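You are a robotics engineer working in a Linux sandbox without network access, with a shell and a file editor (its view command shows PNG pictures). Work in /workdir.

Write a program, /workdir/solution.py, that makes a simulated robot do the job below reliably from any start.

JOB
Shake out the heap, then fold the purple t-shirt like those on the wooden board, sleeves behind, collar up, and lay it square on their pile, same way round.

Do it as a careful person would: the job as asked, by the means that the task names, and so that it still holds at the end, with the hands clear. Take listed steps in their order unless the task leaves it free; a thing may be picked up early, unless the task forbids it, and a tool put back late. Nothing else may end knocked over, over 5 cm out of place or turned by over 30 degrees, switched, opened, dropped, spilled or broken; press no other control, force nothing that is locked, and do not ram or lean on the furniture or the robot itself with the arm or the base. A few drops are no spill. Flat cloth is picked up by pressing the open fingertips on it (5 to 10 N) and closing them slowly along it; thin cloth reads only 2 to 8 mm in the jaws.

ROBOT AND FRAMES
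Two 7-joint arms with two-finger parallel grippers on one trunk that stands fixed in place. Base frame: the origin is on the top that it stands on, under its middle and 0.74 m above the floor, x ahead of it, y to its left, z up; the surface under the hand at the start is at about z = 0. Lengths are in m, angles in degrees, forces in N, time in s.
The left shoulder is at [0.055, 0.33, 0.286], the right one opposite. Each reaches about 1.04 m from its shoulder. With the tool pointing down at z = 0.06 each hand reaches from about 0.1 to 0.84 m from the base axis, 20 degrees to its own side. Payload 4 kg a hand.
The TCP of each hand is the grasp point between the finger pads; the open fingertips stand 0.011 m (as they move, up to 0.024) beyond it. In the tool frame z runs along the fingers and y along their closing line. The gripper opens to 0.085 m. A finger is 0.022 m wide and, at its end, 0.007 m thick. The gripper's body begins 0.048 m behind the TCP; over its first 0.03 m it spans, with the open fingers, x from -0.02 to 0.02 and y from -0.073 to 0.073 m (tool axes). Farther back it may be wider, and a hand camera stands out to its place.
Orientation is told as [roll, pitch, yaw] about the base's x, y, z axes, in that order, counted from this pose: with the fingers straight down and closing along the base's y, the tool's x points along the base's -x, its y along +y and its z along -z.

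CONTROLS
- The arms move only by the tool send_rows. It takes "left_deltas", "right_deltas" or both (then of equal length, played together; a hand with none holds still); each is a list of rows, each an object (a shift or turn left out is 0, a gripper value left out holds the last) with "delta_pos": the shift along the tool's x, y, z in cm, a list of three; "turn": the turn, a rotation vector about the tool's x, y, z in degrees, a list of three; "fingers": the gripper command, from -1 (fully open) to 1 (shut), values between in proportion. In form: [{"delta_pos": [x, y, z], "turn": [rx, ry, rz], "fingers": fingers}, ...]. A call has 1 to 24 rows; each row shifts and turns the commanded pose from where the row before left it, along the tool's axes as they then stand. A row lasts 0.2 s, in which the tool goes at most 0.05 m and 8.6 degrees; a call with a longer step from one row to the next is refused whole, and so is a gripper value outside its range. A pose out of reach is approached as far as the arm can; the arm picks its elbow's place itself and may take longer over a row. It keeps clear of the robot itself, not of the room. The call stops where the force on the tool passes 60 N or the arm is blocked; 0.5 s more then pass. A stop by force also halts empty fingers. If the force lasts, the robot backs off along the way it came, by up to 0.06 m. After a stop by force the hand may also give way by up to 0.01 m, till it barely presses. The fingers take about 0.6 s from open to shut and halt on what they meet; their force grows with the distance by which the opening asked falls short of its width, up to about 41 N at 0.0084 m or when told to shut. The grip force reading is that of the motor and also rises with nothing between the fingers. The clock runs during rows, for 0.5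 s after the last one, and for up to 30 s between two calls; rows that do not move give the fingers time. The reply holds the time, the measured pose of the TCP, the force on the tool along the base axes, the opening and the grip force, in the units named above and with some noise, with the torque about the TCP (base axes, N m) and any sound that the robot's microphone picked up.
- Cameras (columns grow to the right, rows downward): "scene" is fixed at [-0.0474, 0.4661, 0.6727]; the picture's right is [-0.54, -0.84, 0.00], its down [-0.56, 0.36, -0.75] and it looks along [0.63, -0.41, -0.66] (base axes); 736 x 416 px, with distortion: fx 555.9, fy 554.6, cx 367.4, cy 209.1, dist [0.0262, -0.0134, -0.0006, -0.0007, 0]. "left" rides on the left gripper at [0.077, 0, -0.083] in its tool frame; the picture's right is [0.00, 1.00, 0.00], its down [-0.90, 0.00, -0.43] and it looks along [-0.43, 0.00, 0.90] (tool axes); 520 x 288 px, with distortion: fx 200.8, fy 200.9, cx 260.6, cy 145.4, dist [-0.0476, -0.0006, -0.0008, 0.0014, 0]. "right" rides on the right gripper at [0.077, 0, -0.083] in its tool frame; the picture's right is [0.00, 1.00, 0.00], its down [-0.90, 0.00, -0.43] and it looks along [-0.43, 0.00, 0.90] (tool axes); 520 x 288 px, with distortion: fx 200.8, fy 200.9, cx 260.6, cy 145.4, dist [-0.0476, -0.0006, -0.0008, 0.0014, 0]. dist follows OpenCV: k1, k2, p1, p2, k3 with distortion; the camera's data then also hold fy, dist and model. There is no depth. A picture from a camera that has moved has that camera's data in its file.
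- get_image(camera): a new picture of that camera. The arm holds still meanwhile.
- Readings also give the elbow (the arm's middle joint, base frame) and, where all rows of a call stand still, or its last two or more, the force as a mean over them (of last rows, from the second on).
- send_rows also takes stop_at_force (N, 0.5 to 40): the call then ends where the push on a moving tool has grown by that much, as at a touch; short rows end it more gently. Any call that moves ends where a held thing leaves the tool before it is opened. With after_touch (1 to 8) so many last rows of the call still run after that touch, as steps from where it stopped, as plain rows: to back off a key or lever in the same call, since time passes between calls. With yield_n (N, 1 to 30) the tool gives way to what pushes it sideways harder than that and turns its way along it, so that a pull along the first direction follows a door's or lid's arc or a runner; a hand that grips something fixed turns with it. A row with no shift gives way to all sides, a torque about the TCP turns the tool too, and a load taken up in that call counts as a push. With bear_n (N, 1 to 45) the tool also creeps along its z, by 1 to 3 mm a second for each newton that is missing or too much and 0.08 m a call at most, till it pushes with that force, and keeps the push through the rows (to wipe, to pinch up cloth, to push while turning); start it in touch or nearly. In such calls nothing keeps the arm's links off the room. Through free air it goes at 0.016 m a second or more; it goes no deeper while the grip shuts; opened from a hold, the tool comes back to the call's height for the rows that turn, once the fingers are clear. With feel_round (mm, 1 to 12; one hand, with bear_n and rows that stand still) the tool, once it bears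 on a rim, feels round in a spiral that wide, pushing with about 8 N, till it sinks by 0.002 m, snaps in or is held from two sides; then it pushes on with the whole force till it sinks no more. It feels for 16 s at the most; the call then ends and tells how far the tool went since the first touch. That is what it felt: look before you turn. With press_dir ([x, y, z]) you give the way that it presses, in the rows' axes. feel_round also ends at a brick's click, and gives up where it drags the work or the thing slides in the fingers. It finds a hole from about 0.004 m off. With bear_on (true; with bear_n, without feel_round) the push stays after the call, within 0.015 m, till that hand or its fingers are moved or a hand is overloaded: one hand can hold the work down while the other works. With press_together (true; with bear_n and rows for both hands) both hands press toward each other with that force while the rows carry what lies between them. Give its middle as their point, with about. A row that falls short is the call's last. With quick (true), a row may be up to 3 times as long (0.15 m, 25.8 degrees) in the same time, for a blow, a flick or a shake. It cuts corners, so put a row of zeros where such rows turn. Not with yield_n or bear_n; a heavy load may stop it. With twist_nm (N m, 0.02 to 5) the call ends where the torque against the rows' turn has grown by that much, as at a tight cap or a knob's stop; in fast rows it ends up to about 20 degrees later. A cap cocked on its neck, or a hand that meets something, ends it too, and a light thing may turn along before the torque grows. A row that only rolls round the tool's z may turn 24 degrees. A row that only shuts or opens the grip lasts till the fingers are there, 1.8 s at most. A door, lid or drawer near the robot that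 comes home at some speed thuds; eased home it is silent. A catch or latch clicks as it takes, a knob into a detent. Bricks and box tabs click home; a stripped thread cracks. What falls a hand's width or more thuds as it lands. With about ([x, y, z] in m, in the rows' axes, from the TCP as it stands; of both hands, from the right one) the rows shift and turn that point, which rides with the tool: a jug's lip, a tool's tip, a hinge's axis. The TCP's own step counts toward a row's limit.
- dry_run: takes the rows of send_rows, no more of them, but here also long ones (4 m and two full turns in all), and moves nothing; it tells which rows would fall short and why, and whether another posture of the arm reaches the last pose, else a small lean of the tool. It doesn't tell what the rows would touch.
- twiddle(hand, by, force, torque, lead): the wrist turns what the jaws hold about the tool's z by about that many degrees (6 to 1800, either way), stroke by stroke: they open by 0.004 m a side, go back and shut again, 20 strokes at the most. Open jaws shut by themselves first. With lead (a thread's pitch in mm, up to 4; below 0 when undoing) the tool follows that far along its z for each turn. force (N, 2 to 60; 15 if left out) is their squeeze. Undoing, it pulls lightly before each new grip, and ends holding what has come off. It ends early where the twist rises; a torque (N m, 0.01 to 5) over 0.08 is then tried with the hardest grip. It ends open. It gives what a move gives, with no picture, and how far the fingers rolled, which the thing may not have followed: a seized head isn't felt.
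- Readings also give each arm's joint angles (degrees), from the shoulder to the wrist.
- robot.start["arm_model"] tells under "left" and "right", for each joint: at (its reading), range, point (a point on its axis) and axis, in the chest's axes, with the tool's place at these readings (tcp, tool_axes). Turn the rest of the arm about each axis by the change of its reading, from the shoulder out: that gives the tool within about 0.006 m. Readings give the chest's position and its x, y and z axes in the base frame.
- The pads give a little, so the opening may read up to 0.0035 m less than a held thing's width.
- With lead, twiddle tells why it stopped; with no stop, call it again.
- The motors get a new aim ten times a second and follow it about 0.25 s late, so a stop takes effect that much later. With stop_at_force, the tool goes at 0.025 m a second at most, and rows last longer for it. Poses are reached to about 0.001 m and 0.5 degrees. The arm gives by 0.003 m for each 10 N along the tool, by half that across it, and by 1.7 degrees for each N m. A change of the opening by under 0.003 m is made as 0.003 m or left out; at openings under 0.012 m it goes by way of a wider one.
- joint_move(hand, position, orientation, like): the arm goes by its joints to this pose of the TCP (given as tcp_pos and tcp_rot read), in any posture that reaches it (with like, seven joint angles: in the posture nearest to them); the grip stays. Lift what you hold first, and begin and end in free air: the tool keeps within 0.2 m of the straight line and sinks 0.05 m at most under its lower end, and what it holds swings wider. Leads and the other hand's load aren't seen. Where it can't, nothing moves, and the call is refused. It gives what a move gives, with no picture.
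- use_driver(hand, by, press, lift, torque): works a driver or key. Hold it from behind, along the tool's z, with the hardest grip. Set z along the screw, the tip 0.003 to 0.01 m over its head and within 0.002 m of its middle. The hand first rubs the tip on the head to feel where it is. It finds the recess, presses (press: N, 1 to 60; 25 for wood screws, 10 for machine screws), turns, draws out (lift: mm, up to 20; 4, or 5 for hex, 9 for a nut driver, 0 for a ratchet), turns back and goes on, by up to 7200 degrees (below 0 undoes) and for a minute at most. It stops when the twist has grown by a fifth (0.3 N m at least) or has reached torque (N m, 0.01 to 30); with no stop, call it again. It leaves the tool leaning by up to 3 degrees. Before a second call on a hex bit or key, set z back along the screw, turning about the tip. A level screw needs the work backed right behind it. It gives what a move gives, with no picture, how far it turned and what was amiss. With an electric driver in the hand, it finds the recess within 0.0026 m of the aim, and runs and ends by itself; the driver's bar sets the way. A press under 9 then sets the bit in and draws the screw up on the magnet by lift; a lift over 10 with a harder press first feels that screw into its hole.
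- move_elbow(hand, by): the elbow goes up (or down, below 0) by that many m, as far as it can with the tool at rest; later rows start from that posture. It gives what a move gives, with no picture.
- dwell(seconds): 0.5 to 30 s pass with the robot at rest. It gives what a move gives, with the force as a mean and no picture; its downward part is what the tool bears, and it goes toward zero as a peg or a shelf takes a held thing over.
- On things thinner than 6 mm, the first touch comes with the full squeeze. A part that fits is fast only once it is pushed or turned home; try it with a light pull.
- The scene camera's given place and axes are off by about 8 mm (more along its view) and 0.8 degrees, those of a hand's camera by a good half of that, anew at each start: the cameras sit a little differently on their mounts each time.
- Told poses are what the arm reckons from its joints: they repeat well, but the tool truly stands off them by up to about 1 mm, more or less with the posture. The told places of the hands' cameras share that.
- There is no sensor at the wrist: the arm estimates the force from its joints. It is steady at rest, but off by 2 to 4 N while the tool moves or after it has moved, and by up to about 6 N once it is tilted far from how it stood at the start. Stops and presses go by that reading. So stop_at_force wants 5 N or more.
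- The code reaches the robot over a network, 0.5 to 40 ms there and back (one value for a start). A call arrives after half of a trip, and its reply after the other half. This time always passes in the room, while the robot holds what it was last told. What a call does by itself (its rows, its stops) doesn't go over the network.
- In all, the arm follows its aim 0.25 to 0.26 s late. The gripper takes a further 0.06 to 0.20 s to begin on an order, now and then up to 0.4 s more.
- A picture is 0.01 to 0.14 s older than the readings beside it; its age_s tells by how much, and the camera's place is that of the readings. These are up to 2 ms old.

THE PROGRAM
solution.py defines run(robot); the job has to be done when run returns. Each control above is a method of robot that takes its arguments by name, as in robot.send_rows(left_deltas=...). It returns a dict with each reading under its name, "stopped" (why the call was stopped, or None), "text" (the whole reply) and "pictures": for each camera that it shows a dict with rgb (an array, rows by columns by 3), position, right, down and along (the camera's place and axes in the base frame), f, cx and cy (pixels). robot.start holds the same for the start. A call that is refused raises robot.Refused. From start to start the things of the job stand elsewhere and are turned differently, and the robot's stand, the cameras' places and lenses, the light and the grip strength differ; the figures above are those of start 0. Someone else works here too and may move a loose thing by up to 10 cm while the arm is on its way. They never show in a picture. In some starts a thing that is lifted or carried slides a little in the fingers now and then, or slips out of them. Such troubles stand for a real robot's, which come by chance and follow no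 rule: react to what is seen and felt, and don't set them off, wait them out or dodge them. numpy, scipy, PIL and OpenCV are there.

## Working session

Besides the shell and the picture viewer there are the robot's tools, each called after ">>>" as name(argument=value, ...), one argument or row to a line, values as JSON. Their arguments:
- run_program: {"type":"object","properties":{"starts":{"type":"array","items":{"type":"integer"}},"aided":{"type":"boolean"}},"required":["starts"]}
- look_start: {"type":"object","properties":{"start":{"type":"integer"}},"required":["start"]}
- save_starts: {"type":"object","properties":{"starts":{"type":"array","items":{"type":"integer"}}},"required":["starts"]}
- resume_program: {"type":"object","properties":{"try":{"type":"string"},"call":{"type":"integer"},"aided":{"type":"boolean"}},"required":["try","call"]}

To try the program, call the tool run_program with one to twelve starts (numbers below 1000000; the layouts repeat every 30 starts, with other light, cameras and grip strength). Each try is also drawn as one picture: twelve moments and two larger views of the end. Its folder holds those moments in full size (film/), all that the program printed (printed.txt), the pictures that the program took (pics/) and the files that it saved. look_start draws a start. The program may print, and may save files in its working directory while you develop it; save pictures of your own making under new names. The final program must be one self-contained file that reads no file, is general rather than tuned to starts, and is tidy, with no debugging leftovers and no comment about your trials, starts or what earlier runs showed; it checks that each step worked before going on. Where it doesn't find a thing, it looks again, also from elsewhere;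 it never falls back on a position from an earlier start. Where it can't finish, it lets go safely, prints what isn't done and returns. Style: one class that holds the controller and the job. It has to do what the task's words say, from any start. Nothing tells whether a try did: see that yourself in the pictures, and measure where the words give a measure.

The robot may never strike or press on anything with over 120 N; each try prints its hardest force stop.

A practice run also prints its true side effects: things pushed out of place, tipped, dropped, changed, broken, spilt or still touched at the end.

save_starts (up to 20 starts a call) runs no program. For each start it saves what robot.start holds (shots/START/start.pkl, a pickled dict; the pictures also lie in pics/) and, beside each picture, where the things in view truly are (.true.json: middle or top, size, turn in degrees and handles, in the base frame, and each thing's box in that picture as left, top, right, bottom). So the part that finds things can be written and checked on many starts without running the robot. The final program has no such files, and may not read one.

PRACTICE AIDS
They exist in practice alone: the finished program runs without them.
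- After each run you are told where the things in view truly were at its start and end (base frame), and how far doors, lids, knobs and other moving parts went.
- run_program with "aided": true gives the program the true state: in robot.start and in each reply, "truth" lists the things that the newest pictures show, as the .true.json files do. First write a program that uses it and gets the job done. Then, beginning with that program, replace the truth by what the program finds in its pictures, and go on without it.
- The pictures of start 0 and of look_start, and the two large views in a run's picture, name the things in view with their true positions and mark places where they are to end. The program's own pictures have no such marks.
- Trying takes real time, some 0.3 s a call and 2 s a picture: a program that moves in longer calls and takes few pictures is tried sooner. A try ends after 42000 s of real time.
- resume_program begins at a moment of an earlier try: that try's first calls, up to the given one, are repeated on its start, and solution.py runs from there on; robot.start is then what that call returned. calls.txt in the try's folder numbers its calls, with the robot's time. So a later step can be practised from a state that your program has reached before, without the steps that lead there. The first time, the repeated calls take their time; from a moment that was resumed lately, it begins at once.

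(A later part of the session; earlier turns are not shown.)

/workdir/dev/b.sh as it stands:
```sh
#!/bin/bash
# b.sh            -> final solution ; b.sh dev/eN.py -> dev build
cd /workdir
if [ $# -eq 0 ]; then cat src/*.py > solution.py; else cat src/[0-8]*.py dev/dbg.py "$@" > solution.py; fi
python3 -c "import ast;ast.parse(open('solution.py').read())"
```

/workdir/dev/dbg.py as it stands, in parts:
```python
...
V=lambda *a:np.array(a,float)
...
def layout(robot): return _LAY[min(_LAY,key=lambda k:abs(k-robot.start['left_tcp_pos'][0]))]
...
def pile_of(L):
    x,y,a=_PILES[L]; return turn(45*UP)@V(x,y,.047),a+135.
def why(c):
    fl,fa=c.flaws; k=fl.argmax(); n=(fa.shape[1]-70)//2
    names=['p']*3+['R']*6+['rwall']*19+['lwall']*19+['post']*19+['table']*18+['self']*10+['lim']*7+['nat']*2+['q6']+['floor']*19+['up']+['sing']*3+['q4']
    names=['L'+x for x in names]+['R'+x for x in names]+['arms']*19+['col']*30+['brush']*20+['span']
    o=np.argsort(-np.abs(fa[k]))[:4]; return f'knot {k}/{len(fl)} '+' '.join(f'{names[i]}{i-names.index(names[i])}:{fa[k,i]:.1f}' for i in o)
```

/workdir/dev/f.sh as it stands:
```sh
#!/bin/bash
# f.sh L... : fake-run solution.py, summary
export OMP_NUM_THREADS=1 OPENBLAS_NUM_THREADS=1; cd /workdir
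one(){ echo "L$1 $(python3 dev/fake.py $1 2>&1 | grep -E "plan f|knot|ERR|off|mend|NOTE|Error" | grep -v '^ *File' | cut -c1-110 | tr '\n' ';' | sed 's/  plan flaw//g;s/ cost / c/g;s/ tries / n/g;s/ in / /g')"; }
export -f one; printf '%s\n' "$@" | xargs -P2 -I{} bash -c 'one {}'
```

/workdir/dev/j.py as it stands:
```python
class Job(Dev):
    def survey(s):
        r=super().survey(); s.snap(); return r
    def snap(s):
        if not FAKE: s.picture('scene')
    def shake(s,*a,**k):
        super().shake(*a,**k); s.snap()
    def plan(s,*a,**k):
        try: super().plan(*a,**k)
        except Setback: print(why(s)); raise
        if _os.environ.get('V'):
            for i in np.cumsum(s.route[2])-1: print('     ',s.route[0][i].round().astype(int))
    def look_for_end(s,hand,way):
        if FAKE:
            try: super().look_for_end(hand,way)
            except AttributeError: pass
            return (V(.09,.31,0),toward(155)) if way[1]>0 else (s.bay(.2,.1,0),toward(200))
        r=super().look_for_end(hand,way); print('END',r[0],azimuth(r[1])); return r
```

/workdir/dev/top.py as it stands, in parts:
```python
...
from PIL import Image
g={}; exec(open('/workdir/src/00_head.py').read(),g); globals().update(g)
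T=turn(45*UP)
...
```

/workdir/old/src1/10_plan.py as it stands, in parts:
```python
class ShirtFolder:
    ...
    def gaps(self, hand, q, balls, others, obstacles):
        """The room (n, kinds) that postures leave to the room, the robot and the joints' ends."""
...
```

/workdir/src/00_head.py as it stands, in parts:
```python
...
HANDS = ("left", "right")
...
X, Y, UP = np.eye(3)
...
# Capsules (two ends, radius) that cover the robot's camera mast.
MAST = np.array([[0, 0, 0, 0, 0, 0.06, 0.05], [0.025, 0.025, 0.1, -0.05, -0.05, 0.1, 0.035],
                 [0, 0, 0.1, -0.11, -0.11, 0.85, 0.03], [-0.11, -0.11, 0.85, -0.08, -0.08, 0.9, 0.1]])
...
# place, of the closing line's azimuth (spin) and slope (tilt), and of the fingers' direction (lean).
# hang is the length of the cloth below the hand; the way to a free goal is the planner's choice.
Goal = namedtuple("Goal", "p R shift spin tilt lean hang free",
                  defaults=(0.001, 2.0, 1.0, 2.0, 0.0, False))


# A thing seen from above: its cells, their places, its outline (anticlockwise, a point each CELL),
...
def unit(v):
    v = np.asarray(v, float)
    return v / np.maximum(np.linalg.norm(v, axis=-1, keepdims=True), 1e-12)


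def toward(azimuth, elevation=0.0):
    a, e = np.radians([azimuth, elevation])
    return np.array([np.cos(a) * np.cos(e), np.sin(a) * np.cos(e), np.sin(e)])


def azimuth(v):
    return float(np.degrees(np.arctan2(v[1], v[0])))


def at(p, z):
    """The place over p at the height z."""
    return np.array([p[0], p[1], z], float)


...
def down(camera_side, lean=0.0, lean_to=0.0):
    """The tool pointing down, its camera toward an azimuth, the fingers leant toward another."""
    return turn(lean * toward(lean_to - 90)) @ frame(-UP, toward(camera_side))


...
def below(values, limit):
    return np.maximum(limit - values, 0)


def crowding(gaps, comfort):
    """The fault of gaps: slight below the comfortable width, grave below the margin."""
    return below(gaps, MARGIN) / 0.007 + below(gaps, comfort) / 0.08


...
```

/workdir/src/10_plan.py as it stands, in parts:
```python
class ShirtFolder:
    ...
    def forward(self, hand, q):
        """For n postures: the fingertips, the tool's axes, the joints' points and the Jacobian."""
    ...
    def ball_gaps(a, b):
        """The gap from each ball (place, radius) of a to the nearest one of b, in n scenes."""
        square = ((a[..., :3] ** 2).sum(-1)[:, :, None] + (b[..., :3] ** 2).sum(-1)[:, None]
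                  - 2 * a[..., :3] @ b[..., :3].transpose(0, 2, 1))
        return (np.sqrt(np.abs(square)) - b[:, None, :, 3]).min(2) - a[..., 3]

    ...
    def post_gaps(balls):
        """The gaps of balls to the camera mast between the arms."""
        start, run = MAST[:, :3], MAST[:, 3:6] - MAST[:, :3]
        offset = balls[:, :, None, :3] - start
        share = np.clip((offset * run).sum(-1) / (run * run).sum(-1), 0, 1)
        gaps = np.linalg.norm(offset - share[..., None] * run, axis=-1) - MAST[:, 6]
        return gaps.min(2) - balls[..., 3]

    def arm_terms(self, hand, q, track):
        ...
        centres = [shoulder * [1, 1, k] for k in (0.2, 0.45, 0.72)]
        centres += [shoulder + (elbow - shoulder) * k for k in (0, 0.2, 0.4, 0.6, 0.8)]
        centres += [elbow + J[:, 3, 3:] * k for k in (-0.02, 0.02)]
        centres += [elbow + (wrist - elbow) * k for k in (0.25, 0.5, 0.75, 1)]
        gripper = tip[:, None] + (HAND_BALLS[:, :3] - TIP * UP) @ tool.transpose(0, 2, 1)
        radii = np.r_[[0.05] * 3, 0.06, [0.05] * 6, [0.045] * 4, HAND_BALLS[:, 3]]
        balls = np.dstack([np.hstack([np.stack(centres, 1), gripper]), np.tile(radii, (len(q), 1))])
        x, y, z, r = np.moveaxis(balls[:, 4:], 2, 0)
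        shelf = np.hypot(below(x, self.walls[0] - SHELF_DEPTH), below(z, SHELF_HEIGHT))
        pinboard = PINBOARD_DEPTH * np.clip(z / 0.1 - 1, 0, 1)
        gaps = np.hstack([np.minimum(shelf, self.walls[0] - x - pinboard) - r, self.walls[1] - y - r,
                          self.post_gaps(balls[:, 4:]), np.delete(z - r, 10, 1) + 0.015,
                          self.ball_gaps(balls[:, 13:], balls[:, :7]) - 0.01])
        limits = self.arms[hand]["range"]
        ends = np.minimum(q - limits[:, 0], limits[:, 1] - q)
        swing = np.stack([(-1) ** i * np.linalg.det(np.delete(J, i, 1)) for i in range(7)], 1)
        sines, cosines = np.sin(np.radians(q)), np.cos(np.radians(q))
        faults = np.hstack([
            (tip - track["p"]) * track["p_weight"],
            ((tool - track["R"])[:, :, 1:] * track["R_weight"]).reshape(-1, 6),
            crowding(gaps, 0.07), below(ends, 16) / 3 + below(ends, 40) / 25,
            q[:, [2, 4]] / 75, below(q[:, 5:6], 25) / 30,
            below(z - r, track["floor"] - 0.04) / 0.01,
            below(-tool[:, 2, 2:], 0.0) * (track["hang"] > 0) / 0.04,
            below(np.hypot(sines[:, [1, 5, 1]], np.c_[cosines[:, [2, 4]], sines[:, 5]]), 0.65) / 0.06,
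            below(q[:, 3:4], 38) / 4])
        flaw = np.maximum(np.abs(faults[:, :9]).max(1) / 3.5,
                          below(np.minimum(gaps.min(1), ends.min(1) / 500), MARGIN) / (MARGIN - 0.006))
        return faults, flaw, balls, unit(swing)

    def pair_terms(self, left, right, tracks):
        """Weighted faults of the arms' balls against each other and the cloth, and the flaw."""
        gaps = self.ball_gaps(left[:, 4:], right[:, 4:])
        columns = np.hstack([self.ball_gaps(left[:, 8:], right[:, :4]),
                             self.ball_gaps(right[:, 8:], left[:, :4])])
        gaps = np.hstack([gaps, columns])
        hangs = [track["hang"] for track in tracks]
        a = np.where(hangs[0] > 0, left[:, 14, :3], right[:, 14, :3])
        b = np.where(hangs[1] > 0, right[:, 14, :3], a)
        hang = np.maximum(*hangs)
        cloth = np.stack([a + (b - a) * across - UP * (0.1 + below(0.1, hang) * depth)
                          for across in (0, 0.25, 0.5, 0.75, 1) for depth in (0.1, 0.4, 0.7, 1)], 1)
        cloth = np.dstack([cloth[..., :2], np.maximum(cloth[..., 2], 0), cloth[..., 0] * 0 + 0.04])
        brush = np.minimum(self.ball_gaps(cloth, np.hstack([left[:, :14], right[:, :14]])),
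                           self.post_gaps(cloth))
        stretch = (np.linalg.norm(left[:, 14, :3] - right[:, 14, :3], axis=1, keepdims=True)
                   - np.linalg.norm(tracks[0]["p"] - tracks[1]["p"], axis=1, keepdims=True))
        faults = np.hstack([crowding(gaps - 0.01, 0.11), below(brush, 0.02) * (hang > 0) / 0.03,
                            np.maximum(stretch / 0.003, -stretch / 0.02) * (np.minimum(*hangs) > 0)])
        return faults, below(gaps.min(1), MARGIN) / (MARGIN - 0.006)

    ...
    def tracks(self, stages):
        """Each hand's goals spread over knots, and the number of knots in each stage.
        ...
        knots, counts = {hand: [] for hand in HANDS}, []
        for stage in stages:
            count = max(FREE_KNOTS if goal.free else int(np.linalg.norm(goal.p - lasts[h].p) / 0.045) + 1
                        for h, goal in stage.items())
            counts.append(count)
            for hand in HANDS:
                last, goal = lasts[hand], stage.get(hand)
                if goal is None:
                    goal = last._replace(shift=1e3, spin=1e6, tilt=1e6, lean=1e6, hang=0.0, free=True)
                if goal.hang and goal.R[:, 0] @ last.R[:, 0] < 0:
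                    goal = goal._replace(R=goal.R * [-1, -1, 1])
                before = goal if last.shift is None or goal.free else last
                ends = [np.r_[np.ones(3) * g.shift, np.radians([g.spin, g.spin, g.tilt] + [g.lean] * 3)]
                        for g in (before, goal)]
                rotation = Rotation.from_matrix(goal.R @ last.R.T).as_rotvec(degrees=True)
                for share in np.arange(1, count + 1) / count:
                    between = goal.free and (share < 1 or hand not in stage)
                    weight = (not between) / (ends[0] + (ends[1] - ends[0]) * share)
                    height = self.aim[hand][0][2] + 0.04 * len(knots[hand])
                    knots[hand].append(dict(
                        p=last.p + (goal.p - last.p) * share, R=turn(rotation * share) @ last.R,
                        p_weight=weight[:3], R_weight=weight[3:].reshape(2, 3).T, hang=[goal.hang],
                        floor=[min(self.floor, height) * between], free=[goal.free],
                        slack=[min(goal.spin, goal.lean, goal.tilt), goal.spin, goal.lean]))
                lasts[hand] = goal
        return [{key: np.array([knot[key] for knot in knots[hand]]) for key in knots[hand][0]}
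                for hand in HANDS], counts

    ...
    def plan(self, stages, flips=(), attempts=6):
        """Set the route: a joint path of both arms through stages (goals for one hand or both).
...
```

View /workdir/pics/m.png

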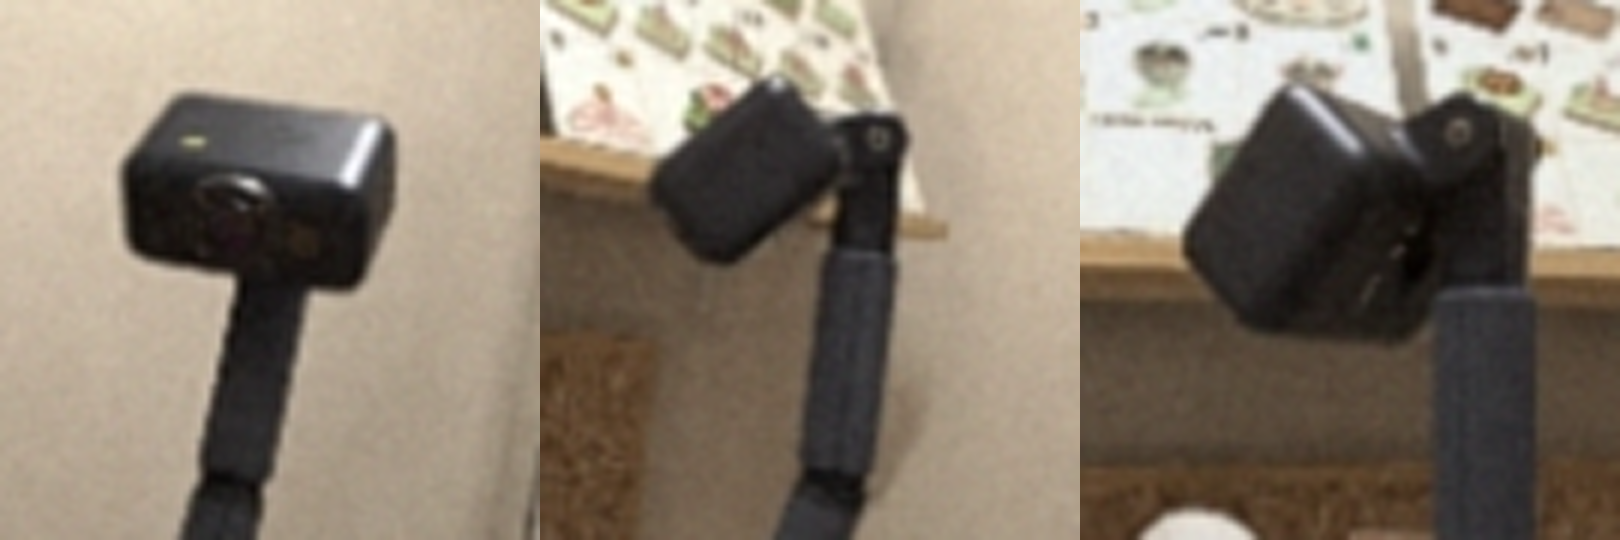

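```bash
cd /workdir
python3 - <<'E'
import re
f='src/00_head.py'; s=open(f).read()
a=s.index('MAST = np.array'); b=s.index('SHELF_DEPTH')
s=s[:a]+'''MAST = np.array([[0, 0, 0, 0, 0, 0.06, 0.05], [0.03, 0.03, 0.1, -0.06, -0.06, 0.1, 0.035],
                 [0, 0, 0.1, -0.118, -0.118, 0.73, 0.025], [-0.118, -0.118, 0.73, -0.118, -0.118, 0.865, 0.025],
                 [-0.096, -0.066, 0.85, -0.066, -0.096, 0.85, 0.045]])
'''+s[b:]
s=s.replace('''# hang is the length of the cloth below the hand; the way to a free goal is the planner's choice.
Goal = namedtuple("Goal", "p R shift spin tilt lean hang free",
                  defaults=(0.001, 2.0, 1.0, 2.0, 0.0, False))
''','''# hang is the length of the cloth below the hand; the way to a free goal is the planner's choice.
# beyond is how far an edge that both hands hold straight reaches past this one.
Goal = namedtuple("Goal", "p R shift spin tilt lean hang free beyond",
                  defaults=(0.001, 2.0, 1.0, 2.0, 0.0, False, 0.0))
''')
open(f,'w').write(s)
f='src/10_plan.py'; s=open(f).read()
a=s.index('        hangs = [track["hang"]'); b=s.index('        return faults, below(gaps.min(1)')
s=s[:a]+'''        hangs, beyond = ([track[key] for track in tracks] for key in ("hang", "beyond"))
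        a = np.where(hangs[0] > 0, left[:, 14, :3], right[:, 14, :3])
        b = np.where(hangs[1] > 0, right[:, 14, :3], a)
        edge, hang = unit(b - a), np.maximum(*hangs)
        a, b = a - edge * beyond[0], b + edge * beyond[1]
        cloth = np.stack([a + (b - a) * across - UP * (0.1 + below(0.1, hang) * depth)
                          for across in (0, 0.25, 0.5, 0.75, 1) for depth in (0.05, 0.35, 0.7, 1)], 1)
        cloth = np.dstack([cloth[..., :2], np.maximum(cloth[..., 2], 0), cloth[..., 0] * 0 + 0.04])
        brush = np.minimum(self.ball_gaps(cloth, np.hstack([left[:, :14], right[:, :14]])),
                           self.post_gaps(cloth))
        stretch = (np.linalg.norm(left[:, 14, :3] - right[:, 14, :3], axis=1, keepdims=True)
                   - np.linalg.norm(tracks[0]["p"] - tracks[1]["p"], axis=1, keepdims=True))
        square = np.stack([UP / 0.05 + 0 * edge] + [unit(arm[:, i, :3] - arm[:, j, :3]) / 0.3
                          for arm in (left, right) for i, j in ((15, 16), (14, 17))], 1)
        faults = np.hstack([crowding(gaps - 0.01, 0.11), below(brush, 0.02) * (hang > 0) / 0.015,
                            np.maximum(stretch / 0.003, -stretch / 0.02) * (np.minimum(*hangs) > 0),
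                            (square @ edge[..., None])[..., 0] * (beyond[0] > 0)])
'''+s[b:]
s=s.replace('''hang=[goal.hang],
''','''hang=[goal.hang],
                        beyond=[goal.beyond],
''')
s=s.replace('lean=1e6, hang=0.0, free=True)','lean=1e6, hang=0.0, free=True, beyond=0.0)')
open(f,'w').write(s)
f='dev/dbg.py'; s=open(f).read()
s=s.replace("+['span']","+['span','slope','Ltwy','Ltwz','Rtwy','Rtwz']")
open(f,'w').write(s)
E
cat > dev/k2.py <<'E'
def ridge(mid,az,span,hang,shift,slack,leans,slope=0):
    u=toward(az)
    return {h:Goal(V(*mid)+k*span/2*u+k*slope*UP,down(az,abs(l),az+np.sign(l)*90),shift,slack,slack,slack,hang,False,b) for h,k,l,b in zip(HANDS,(-1,1),leans,(.025,.11))}
def report(c):
    Q,tr,counts=c.route; (pl,Rl,_,_),(pr,Rr,_,_)=[c.forward(h,q) for h,q in zip(HANDS,np.hsplit(Q,2))]
    e=unit(pr-pl); tw=[np.degrees(np.arccos(np.abs((R[:,:,0]*e).sum(1)))) for R in (Rl,Rr)]; fl,fa=c.flaws
    sl=np.degrees(np.arcsin(e[:,2])); br=fa[:,-26:-6].max(1)*.015
    if _os.environ.get('V'):
        for k in range(0,len(Q),int(_os.environ['V'])): print(k,pl[k].round(2),pr[k].round(2),'az%4.0f sl%3.0f tw%3.0f%3.0f up%5.2f%5.2f fl%.2f br%.3f'%(azimuth(e[k]),sl[k],tw[0][k],tw[1][k],Rl[k,2,2],Rr[k,2,2],fl[k],br[k]),Q[k].round().astype(int).tolist())
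    k=sum(c.route[2][:2]); print('NOTE twist %.0f %.0f slope %.0f brush %.3f up %.2f maxstep %.0f'%(tw[0][k:].max(),tw[1][k:].max(),np.abs(sl[k:]).max(),br[k:].max(),max(Rl[k:,2,2].max(),Rr[k:,2,2].max()),np.abs(np.diff(Q[k:],axis=0)).max()),why(c))
def carry_stages(c,o,pc,pa,span=.225):
    u=toward(pa); v=toward(pa+90); m=o+.137*X+.143*Y
    st=[ridge(m+V(0,-.07,.25),0,span,.25,.01,25,(0,0)),ridge(m+V(0,-.09,.55),0,span,.5,.03,60,(20,20))]
    route=_os.environ.get('ROUTE','L')
    if route=='L':
        W=[((.08,.15,.72),10,(0,45)),((-.13,.09,.88),25,(-60,80)),((-.27,-.07,.96),45,(-85,90)),((-.33,-.2,.93),50,(-85,90)),((-.24,-.32,.8),30,(-70,50))]
    else:
        W=[((.15,.12,.7),-30,(-30,0)),((.1,-.1,.85),-60,(0,-50)),((.05,-.27,.94),-45,(-80,-80)),((-.02,-.28,.96),-20,(-90,-90)),((-.12,-.33,.85),0,(-80,-40))]
    st+=[ridge(p,a,span,.5,.15,120,l) for p,a,l in W]
    base=pc-.045*u+.114*v
    for dy,z,sh,sl,ln in ((-.07,.56,.02,80,60),(-.07,.49,.002,70,55),(-.18,.38,.002,60,55),(-.295,.27,.002,60,60),(-.17,.19,.002,45,45),(-.06,.10,.002,30,30),(0,.02,.002,20,20)):
        st.append(ridge(base+dy*v+z*UP,pa,span,z,sh,sl,(-ln,0)))
    return st
def exp(robot):
    c=Job(robot); L=layout(robot); pc,pa=pile_of(L) if L in _PILES else (V(-.05,c.walls[1]-.96,.047),0); print('pile',pc,pa)
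    o=V(.08,min(c.walls[1]-.295,.27),0); c.survey()
    spots={'left':o+.025*X+.143*Y,'right':o+.25*X+.143*Y}
    st=[{h:Goal(at(p,z),down(0),.001,5,1,30,0.,free) for h,p in spots.items()} for z,free in ((.09,True),(.02,False))]
    try: c.plan(st+carry_stages(c,o,pc,pa),HANDS)
    except Setback: return
    report(c)
E
dev/b.sh dev/j.py dev/k2.py && V=3 python3 dev/fake.py 0 | tail -32; dev/f.sh 0 1 2 3 5 8 9 10
```

```text
      [ -14  -53 -119   70  -54   38  -75   56  -40  -76  109  -43   86 -147]
      [  -8  -53 -120   82  -51   44  -78   38  -45  -86  119  -45   71 -132]
      [  -6  -57 -122   86  -51   45  -81   23  -52  -99  124  -53   60 -119]
0 [0.09 0.33 0.43] [0.28 0.1  0.47] az -51 sl  8 tw 70 58 up-0.88-0.76 fl0.00 br0.000 [17, -26, -2, 105, -13, 75, 6, 32, -29, 9, 106, -21, 72, 31]
3 [0.11 0.4  0.36] [0.24 0.16 0.52] az -63 sl 31 tw 76 83 up-0.93-0.62 fl0.00 br0.000 [19, -10, 13, 106, -16, 72, 22, 31, -22, 11, 102, -39, 71, 12]
6 [0.15 0.42 0.25] [0.24 0.23 0.46] az -65 sl 44 tw 76 82 up-0.97-0.78 fl0.00 br0.000 [20, 7, 13, 109, -17, 63, 31, 28, -7, 1, 94, -32, 71, -26]
9 [0.14 0.43 0.15] [0.32 0.36 0.32] az -23 sl 42 tw 45 53 up-0.99-0.96 fl0.00 br0.000 [22, 15, 12, 117, -13, 46, 36, 37, 21, 0, 75, -8, 68, -70]
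12 [0.11 0.41 0.05] [0.33 0.41 0.05] az   0 sl  0 tw  1  2 up-1.00-1.00 fl0.03 br0.000 [28, 25, 11, 127, -9, 29, 34, 41, 53, 4, 65, -6, 62, -80]
15 [0.1  0.39 0.1 ] [0.33 0.39 0.1 ] az  -0 sl -0 tw  3  4 up-1.00-1.00 fl0.07 br0.000 [39, 20, 16, 125, -3, 39, 23, 39, 47, 3, 69, -7, 64, -78]
18 [0.1  0.35 0.21] [0.33 0.35 0.21] az   0 sl -0 tw  2  4 up-1.00-1.00 fl0.05 br0.000 [46, 5, 15, 116, 1, 61, 13, 39, 36, 3, 70, -6, 74, -78]
21 [0.11 0.34 0.34] [0.33 0.34 0.34] az   0 sl  0 tw  1  4 up-1.00-0.99 fl0.03 br0.000 [51, -3, 11, 100, 6, 82, 4, 38, 24, 2, 66, -6, 81, -78]
24 [0.11 0.33 0.46] [0.33 0.33 0.46] az   1 sl  1 tw  7  6 up-0.97-0.91 fl0.05 br0.000 [55, -7, 5, 82, 14, 98, -1, 34, 13, 2, 64, -12, 81, -75]
27 [0.11 0.3  0.53] [0.32 0.32 0.54] az   5 sl  1 tw 18  8 up-0.93-0.76 fl0.26 br0.000 [57, -11, 0, 74, 15, 100, -8, 30, 2, 2, 73, -21, 71, -68]
30 [0.1  0.16 0.52] [0.31 0.23 0.53] az  19 sl  2 tw 23 11 up-0.91-0.78 fl0.36 br0.000 [64, -7, -20, 73, 19, 101, -47, 31, -11, -4, 84, -8, 69, -67]
33 [-0.05  0.03  0.73] [0.13 0.16 0.73] az  36 sl  2 tw 28 19 up-0.63-0.51 fl0.18 br0.000 [67, -20, -35, 50, 12, 101, -73, 35, -19, -18, 64, -9, 75, -81]
36 [-0.12  0.    0.81] [0.05 0.15 0.82] az  40 sl  1 tw 13 15 up-0.46-0.33 fl0.17 br0.000 [73, -21, -30, 38, 1, 98, -88, 37, -18, -22, 55, -14, 70, -87]
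39 [-0.17 -0.03  0.86] [-0.01  0.13  0.86] az  44 sl  1 tw 13 14 up-0.31-0.19 fl0.16 br0.000 [70, -23, -34, 38, -3, 89, -98, 37, -18, -28, 56, -16, 61, -88]
42 [-0.21 -0.05  0.9 ] [-0.06  0.12  0.9 ] az  50 sl  0 tw 15 15 up-0.13-0.08 fl0.13 br0.000 [61, -28, -40, 38, -3, 81, -105, 35, -16, -36, 53, -15, 54, -90]
45 [-0.24 -0.07  0.93] [-0.1   0.11  0.93] az  54 sl -0 tw 18 13 up 0.00-0.04 fl0.18 br0.000 [55, -31, -43, 38, -4, 74, -108, 30, -11, -48, 46, -12, 53, -93]
48 [-0.35 -0.18  0.95] [-0.19  0.    0.98] az  48 sl  5 tw 37 14 up 0.07 0.13 fl0.45 br0.020 [49, -26, -60, 34, -15, 60, -110, 7, -22, -71, 35, -7, 53, -92]
51 [-0.46 -0.33  0.8 ] [-0.3  -0.16  0.8 ] az  47 sl -0 tw 31 22 up-0.00-0.10 fl0.21 br0.007 [28, -43, -74, 38, -21, 54, -117, 12, -39, -73, 37, -7, 69, -104]
54 [-0.34 -0.35  0.81] [-0.17 -0.2   0.81] az  41 sl -1 tw 17  8 up-0.04-0.18 fl0.06 br0.001 [20, -40, -74, 38, -21, 56, -117, 28, -38, -59, 37, -4, 84, -122]
57 [-0.32 -0.38  0.75] [-0.16 -0.22  0.74] az  44 sl -2 tw 18 10 up-0.15-0.42 fl0.12 br0.000 [14, -42, -78, 38, -23, 59, -116, 31, -35, -62, 38, -9, 94, -127]
60 [-0.27 -0.43  0.69] [-0.09 -0.3   0.68] az  36 sl -2 tw 12 15 up-0.28-0.55 fl0.16 br0.000 [7, -41, -86, 41, -27, 57, -110, 48, -38, -55, 47, -11, 100, -141]
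63 [-0.22 -0.41  0.57] [-0.02 -0.33  0.57] az  23 sl -1 tw  7 18 up-0.59-0.75 fl0.18 br0.000 [-1, -34, -100, 51, -34, 63, -92, 67, -41, -47, 67, -16, 101, -146]
66 [-0.2  -0.46  0.48] [ 0.01 -0.38  0.48] az  20 sl -0 tw 12 20 up-0.64-0.95 fl0.17 br0.000 [-13, -34, -113, 60, -48, 54, -76, 74, -32, -48, 79, -29, 102, -146]
69 [-0.17 -0.54  0.4 ] [ 0.04 -0.46  0.4 ] az  20 sl -0 tw  9 11 up-0.60-0.97 fl0.07 br0.000 [-18, -46, -116, 58, -52, 43, -75, 68, -28, -63, 89, -41, 101, -154]
72 [-0.15 -0.62  0.32] [ 0.07 -0.54  0.32] az  20 sl -0 tw  8  8 up-0.52-0.97 fl0.07 br0.000 [-25, -59, -120, 51, -57, 32, -74, 65, -37, -74, 96, -50, 95, -157]
75 [-0.18 -0.53  0.26] [ 0.03 -0.46  0.26] az  20 sl -0 tw  6  2 up-0.69-0.99 fl0.04 br0.000 [-17, -54, -120, 66, -55, 37, -75, 59, -39, -74, 106, -45, 89, -151]
78 [-0.21 -0.45  0.19] [ 0.   -0.38  0.19] az  20 sl -0 tw  4  2 up-0.81-1.00 fl0.03 br0.000 [-11, -52, -119, 76, -52, 41, -76, 48, -43, -80, 114, -43, 78, -140]
81 [-0.23 -0.38  0.12] [-0.02 -0.3   0.12] az  20 sl -0 tw  3  3 up-0.90-1.00 fl0.05 br0.000 [-7, -54, -120, 83, -51, 44, -79, 33, -47, -90, 121, -47, 67, -127]
NOTE twist 37 29 slope 5 brush 0.020 up 0.13 maxstep 17 knot 48/84 Rup0:3.1 Rsing0:2.4 Rpost11:2.2 slope0:1.7
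L0  0.60 c20 n1 0.2s; 0.60 c437 n1 1.7s;NOTE twist 37 29 slope 5 brush 0.020 up 0.13 maxstep 17 knot 48/84 Rup0:3.1 Rsing0:2.4 Rpost11:2.2 slope0:1.7;
L1  0.60 c13 n1 0.2s; 0.60 c671 n1 1.7s;NOTE twist 46 35 slope 5 brush 0.009 up 0.02 maxstep 16 knot 31/84 Ltwz0:1.9 Lp0:1.6 Rp0:1.4 Llim5:1.0;
L2  0.60 c10 n1 0.2s; 0.60 c581 n1 1.6s;NOTE twist 29 39 slope 5 brush 0.036 up 0.14 maxstep 27 knot 59/85 Rp0:-2.1 Rsing0:1.7 Lp0:-1.5 Rnat0:-1.5;
L3  0.60 c21 n1 0.3s; 0.60 c637 n1 1.8s;NOTE twist 38 52 slope 5 brush 0.006 up 0.08 maxstep 23 knot 61/85 Lnat0:-1.8 Rtwz0:-1.7 Rp1:-1.5 Ltwz0:1.2;
L5  0.60 c13 n1 0.3s; 0.62 c832 n1 1.7s;NOTE twist 41 49 slope 4 brush 0.018 up 0.12 maxstep 43 knot 62/85 Rtwz0:-2.6 Rlim5:2.4 Rp1:-2.2 Lsing0:1.4;
L8  0.60 c17 n1 0.3s; 0.60 c572 n1 1.7s;NOTE twist 50 47 slope 4 brush 0.012 up 0.06 maxstep 16 knot 13/83 arms14:2.6 RR0:1.5 Llim3:1.3 Rrwall4:1.0;
L10  0.60 c12 n1 0.3s; 0.60 c587 n1 2.0s;NOTE twist 40 41 slope 6 brush 0.016 up 0.09 maxstep 14 knot 47/85 Rup0:2.4 Rpost13:1.9 Rsing0:1.4 Ltwz0:-1.3;
L9  0.60 c10 n1 0.3s; 0.60 c569 n1 2.7s;NOTE twist 35 43 slope 7 brush 0.013 up 0.09 maxstep 20 knot 46/85 Rup0:2.2 Rpost13:1.9 Rq40:1.2 Rpost17:1.2;
```

```bash
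cd /workdir && sed -i 's/below(-tool\[:, 2, 2:\], 0.0) \* (track\["hang"\] > 0) \/ 0.04/below(-tool[:, 2, 2:], -0.1) * (track["hang"] > 0) \/ 0.08/' src/10_plan.py && sed -i 's|unit(arm\[:, i, :3\] - arm\[:, j, :3\]) / 0.3|unit(arm[:, i, :3] - arm[:, j, :3]) / 0.2|' src/10_plan.py && python3 - <<'E'
f='dev/k2.py'; s=open(f).read()
s=s.replace("W=[((.08,.15,.72),10,(0,45)),((-.13,.09,.88),25,(-60,80)),((-.27,-.07,.96),45,(-85,90)),((-.33,-.2,.93),50,(-85,90)),((-.24,-.32,.8),30,(-70,50))]",
"W=[((.1,.14,.66),25,(-40,45)),((-.1,.06,.88),42,(-70,75)),((-.26,-.06,.97),48,(-90,95)),((-.33,-.2,.93),48,(-90,90)),((-.26,-.3,.8),42,(-80,70))]")
s=s.replace("ridge(p,a,span,.5,.15,120,l)","ridge(p,a,span,.5,float(_os.environ.get('SH',.07)),120,l)")
open(f,'w').write(s)
E
dev/b.sh dev/j.py dev/k2.py;  dev/f.sh 0 1 2 3 5 8 9 10 6 7; ROUTE=R SH=.15 dev/f.sh 0 1 2 3 5 8 9 10;  V=3 python3 dev/fake.py 1 | tail -24;
```

```text
L1  0.60 c13 n1 0.3s; 0.60 c369 n1 1.7s;NOTE twist 26 22 slope 3 brush 0.014 up 0.20 maxstep 17 knot 48/82 Lp0:-1.1 Rtwy0:1.0 Lp2:-1.0 Rp0:-1.0;
L0  0.60 c20 n1 0.3s; 0.60 c410 n1 1.9s;NOTE twist 25 27 slope 3 brush 0.019 up 0.20 maxstep 18 knot 48/83 Rtwy0:1.2 Lp0:-1.1 Lnat1:-1.0 Rp0:-1.0;
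L3  0.60 c21 n1 0.3s; 0.69 c600 n2 3.0s;NOTE twist 22 29 slope 6 brush 0.022 up 0.21 maxstep 32 knot 57/83 Rp0:-2.4 Rtwz0:-2.2 Rnat0:-1.6 Lp0:-1.3;
L2  0.60 c10 n1 0.2s; 0.60 c546 n3 4.7s;NOTE twist 24 42 slope 4 brush 0.024 up 0.24 maxstep 19 knot 29/83 Rp2:-1.7 Lp2:-1.7 Rrwall9:0.9 Llim5:0.9;
L5  0.60 c13 n1 0.2s; 0.60 c629 n1 1.5s;NOTE twist 27 28 slope 6 brush 0.015 up 0.22 maxstep 31 knot 58/84 Rsing0:2.7 Rp0:-2.0 Rtwz0:-1.5 Rnat0:-1.5;
L8  0.60 c17 n1 0.2s; 0.60 c478 n1 1.5s;NOTE twist 27 38 slope 3 brush 0.013 up 0.23 maxstep 14 knot 61/81 Rlim5:2.8 Rtwz0:-2.3 Rtwy0:1.5 Lnat1:-1.4;
L9  0.60 c10 n1 0.2s; 0.60 c606 n1 1.6s;NOTE twist 23 28 slope 5 brush 0.015 up 0.21 maxstep 32 knot 56/82 Rp0:-2.0 Rnat0:-1.5 Rtwz0:-1.4 Lnat1:-1.2;
L6  0.60 c14 n1 0.2s; 0.65 c509 n1 1.6s;NOTE twist 23 37 slope 5 brush 0.011 up 0.24 maxstep 21 knot 43/82 Lp0:-2.3 Rp0:-2.2 Lp2:-1.9 Rp2:-1.8;
L10  0.60 c12 n1 0.2s; 0.60 c468 n2 3.0s;NOTE twist 27 38 slope 3 brush 0.015 up 0.22 maxstep 14 knot 63/83 Rtwz0:-2.7 Rlim5:2.5 span0:2.0 Rtwy0:1.7;
L7  0.60 c19 n1 0.2s; 0.60 c498 n1 1.6s;NOTE twist 25 36 slope 3 brush 0.013 up 0.22 maxstep 19 knot 63/83 Rtwz0:-3.1 span0:2.9 Rp0:-2.1 Rlim5:1.9;
L1  0.60 c13 n1 0.2s; 0.78 c1290 n3 4.3s;NOTE twist 85 67 slope 7 brush 0.033 up 0.19 maxstep 53 knot 20/81 Llim6:4.8 Lsing0:3.7 Lnat0:-1.4 Ltwy0:-1.1;
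L0  0.60 c20 n1 0.2s; 0.90 c1185 n4 5.4s;NOTE twist 77 67 slope 7 brush 0.017 up 0.24 maxstep 37 knot 34/80 Rtwy0:4.7 Rp1:2.7 Ltwy0:-1.3 Rtwz0:1.1;
L2  0.60 c10 n1 0.2s; 0.60 c863 n1 1.5s;NOTE twist 89 61 slope 4 brush 0.020 up 0.20 maxstep 50 knot 35/79 Ltwz0:3.5 Ltwy0:-3.5 Rsing0:2.3 span0:2.0;
L3  0.60 c21 n1 0.3s; 0.66 c1099 n1 1.6s;NOTE twist 26 71 slope 4 brush 0.016 up 0.26 maxstep 43 knot 58/79 Rsing0:2.9 Rtwz0:-2.5 Rlim5:2.4 Rp0:-2.3;
L5  0.60 c13 n1 0.2s; 0.65 c963 n2 3.1s;NOTE twist 48 78 slope 7 brush 0.020 up 0.21 maxstep 40 knot 60/80 span0:3.2 Rlim5:2.5 Rp0:-2.3 Rtwz0:-1.8;
L8  0.60 c17 n1 0.2s; 0.71 c924 n2 2.7s;NOTE twist 59 87 slope 8 brush 0.030 up 0.28 maxstep 46 knot 33/79 Rtwy0:3.0 Rp1:2.5 Rp0:-1.3 Llim5:1.0;
L9  0.60 c10 n1 0.2s; 0.61 c1749 n1 1.6s;NOTE twist 64 77 slope 5 brush 0.038 up 0.27 maxstep 53 knot 26/80 Rp2:-1.8 Lp2:-1.7 Ltwz0:1.4 Rrwall9:0.9;
L10  0.60 c12 n1 0.2s; 0.66 c974 n1 1.6s;NOTE twist 85 52 slope 4 brush 0.016 up 0.22 maxstep 35 knot 38/81 Rsing0:4.2 Lp1:1.9 Rp1:1.9 Rp0:-1.3;
15 [0.1  0.39 0.1 ] [0.33 0.39 0.1 ] az  -0 sl -0 tw  2  2 up-1.00-1.00 fl0.02 br0.000 [55, 22, 40, 125, -20, 41, 44, 44, 46, 11, 72, -11, 63, -77]
18 [0.1  0.35 0.21] [0.33 0.35 0.21] az   0 sl -0 tw  2  3 up-1.00-1.00 fl0.04 br0.000 [72, 7, 44, 115, -3, 61, 19, 43, 34, 11, 73, -10, 71, -75]
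21 [0.11 0.34 0.34] [0.33 0.34 0.34] az   1 sl -0 tw  1  4 up-0.99-0.98 fl0.05 br0.000 [81, -3, 37, 100, 10, 83, 0, 42, 22, 11, 71, -10, 77, -74]
24 [0.11 0.33 0.46] [0.33 0.33 0.46] az   2 sl  1 tw  7  5 up-0.97-0.89 fl0.07 br0.000 [85, -8, 30, 82, 16, 100, -6, 40, 10, 10, 70, -14, 76, -72]
27 [0.1  0.27 0.55] [0.3  0.32 0.55] az  14 sl  2 tw 16  6 up-0.94-0.71 fl0.16 br0.000 [85, -16, 29, 72, 4, 102, -17, 39, -2, 10, 76, -22, 66, -63]
30 [0.06 0.16 0.6 ] [0.25 0.26 0.6 ] az  29 sl  2 tw  9 11 up-0.80-0.55 fl0.18 br0.000 [84, -21, 27, 73, -18, 99, -37, 41, -14, 9, 87, -29, 59, -54]
33 [0.   0.08 0.65] [0.2  0.2  0.66] az  33 sl  2 tw 11 13 up-0.68-0.37 fl0.06 br0.000 [82, -23, 16, 72, -26, 94, -53, 42, -26, 4, 94, -32, 52, -56]
36 [-0.08  0.03  0.75] [0.1  0.18 0.76] az  38 sl  2 tw 13 15 up-0.50-0.16 fl0.05 br0.000 [76, -29, 2, 64, -29, 90, -69, 39, -29, -9, 89, -34, 44, -64]
39 [-0.16 -0.    0.85] [0.   0.16 0.85] az  45 sl  2 tw 13 15 up-0.26 0.00 fl0.06 br0.000 [63, -33, -11, 52, -31, 85, -84, 34, -25, -22, 77, -35, 39, -71]
42 [-0.23 -0.06  0.92] [-0.09  0.13  0.92] az  53 sl  1 tw 16 13 up-0.02 0.08 fl0.15 br0.000 [47, -37, -22, 42, -33, 78, -96, 29, -19, -36, 62, -34, 40, -76]
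45 [-0.28 -0.11  0.96] [-0.14  0.08  0.96] az  55 sl -0 tw 20 10 up 0.15 0.06 fl0.24 br0.000 [39, -38, -28, 38, -37, 69, -101, 14, -15, -56, 43, -27, 50, -85]
48 [-0.47 -0.27  0.87] [-0.3  -0.11  0.88] az  44 sl  1 tw 26 16 up 0.15 0.13 fl0.32 br0.003 [30, -49, -43, 37, -47, 59, -110, 2, -44, -57, 36, -23, 59, -106]
51 [-0.41 -0.34  0.83] [-0.23 -0.21  0.83] az  36 sl -0 tw 12  6 up 0.11 0.12 fl0.19 br0.008 [21, -52, -46, 38, -49, 58, -115, 15, -52, -46, 42, -19, 69, -123]
54 [-0.34 -0.37  0.79] [-0.17 -0.21  0.79] az  42 sl  0 tw 15 13 up-0.04-0.03 fl0.06 br0.000 [15, -49, -51, 39, -50, 62, -110, 26, -52, -43, 51, -18, 74, -120]
57 [-0.28 -0.33  0.7 ] [-0.1 -0.2  0.7] az  34 sl -0 tw 14 13 up-0.36-0.32 fl0.08 br0.000 [22, -41, -58, 54, -51, 68, -91, 32, -51, -40, 57, -18, 88, -124]
60 [-0.23 -0.27  0.61] [-0.02 -0.19  0.6 ] az  19 sl -0 tw  9 12 up-0.54-0.55 fl0.17 br0.000 [35, -34, -56, 77, -50, 65, -69, 37, -53, -37, 68, -16, 99, -127]
63 [-0.22 -0.29  0.51] [-0.   -0.23  0.51] az  15 sl -0 tw  8  8 up-0.61-0.60 fl0.19 br0.000 [33, -34, -64, 88, -53, 57, -59, 38, -62, -41, 78, -17, 100, -129]
66 [-0.2  -0.36  0.43] [ 0.02 -0.31  0.43] az  15 sl  0 tw  8  3 up-0.65-0.58 fl0.22 br0.000 [13, -37, -85, 87, -62, 51, -54, 50, -74, -41, 88, -22, 100, -132]
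69 [-0.18 -0.45  0.34] [ 0.04 -0.39  0.34] az  15 sl -0 tw 13 18 up-0.65-0.94 fl0.17 br0.000 [-9, -42, -105, 84, -79, 49, -38, 62, -59, -39, 104, -43, 102, -130]
72 [-0.19 -0.42  0.28] [ 0.03 -0.36  0.28] az  15 sl -0 tw 11  8 up-0.68-0.98 fl0.06 br0.000 [-5, -43, -107, 95, -84, 43, -31, 52, -59, -48, 111, -44, 100, -132]
75 [-0.21 -0.33  0.21] [ 0.01 -0.27  0.21] az  15 sl -0 tw  7  5 up-0.78-0.98 fl0.08 br0.000 [7, -44, -102, 106, -76, 40, -39, 37, -59, -60, 116, -42, 90, -124]
78 [-0.23 -0.25  0.15] [-0.01 -0.19  0.15] az  15 sl -0 tw  4  5 up-0.88-0.98 fl0.09 br0.000 [12, -47, -101, 112, -70, 44, -47, 21, -58, -72, 124, -49, 77, -109]
81 [-0.25 -0.19  0.07] [-0.03 -0.13  0.07] az  15 sl  0 tw  4  6 up-0.95-0.93 fl0.30 br0.000 [11, -53, -106, 115, -70, 46, -50, 16, -70, -83, 129, -61, 63, -104]
NOTE twist 26 22 slope 3 brush 0.014 up 0.20 maxstep 17 knot 48/82 Lp0:-1.1 Rtwy0:1.0 Lp2:-1.0 Rp0:-1.0
```

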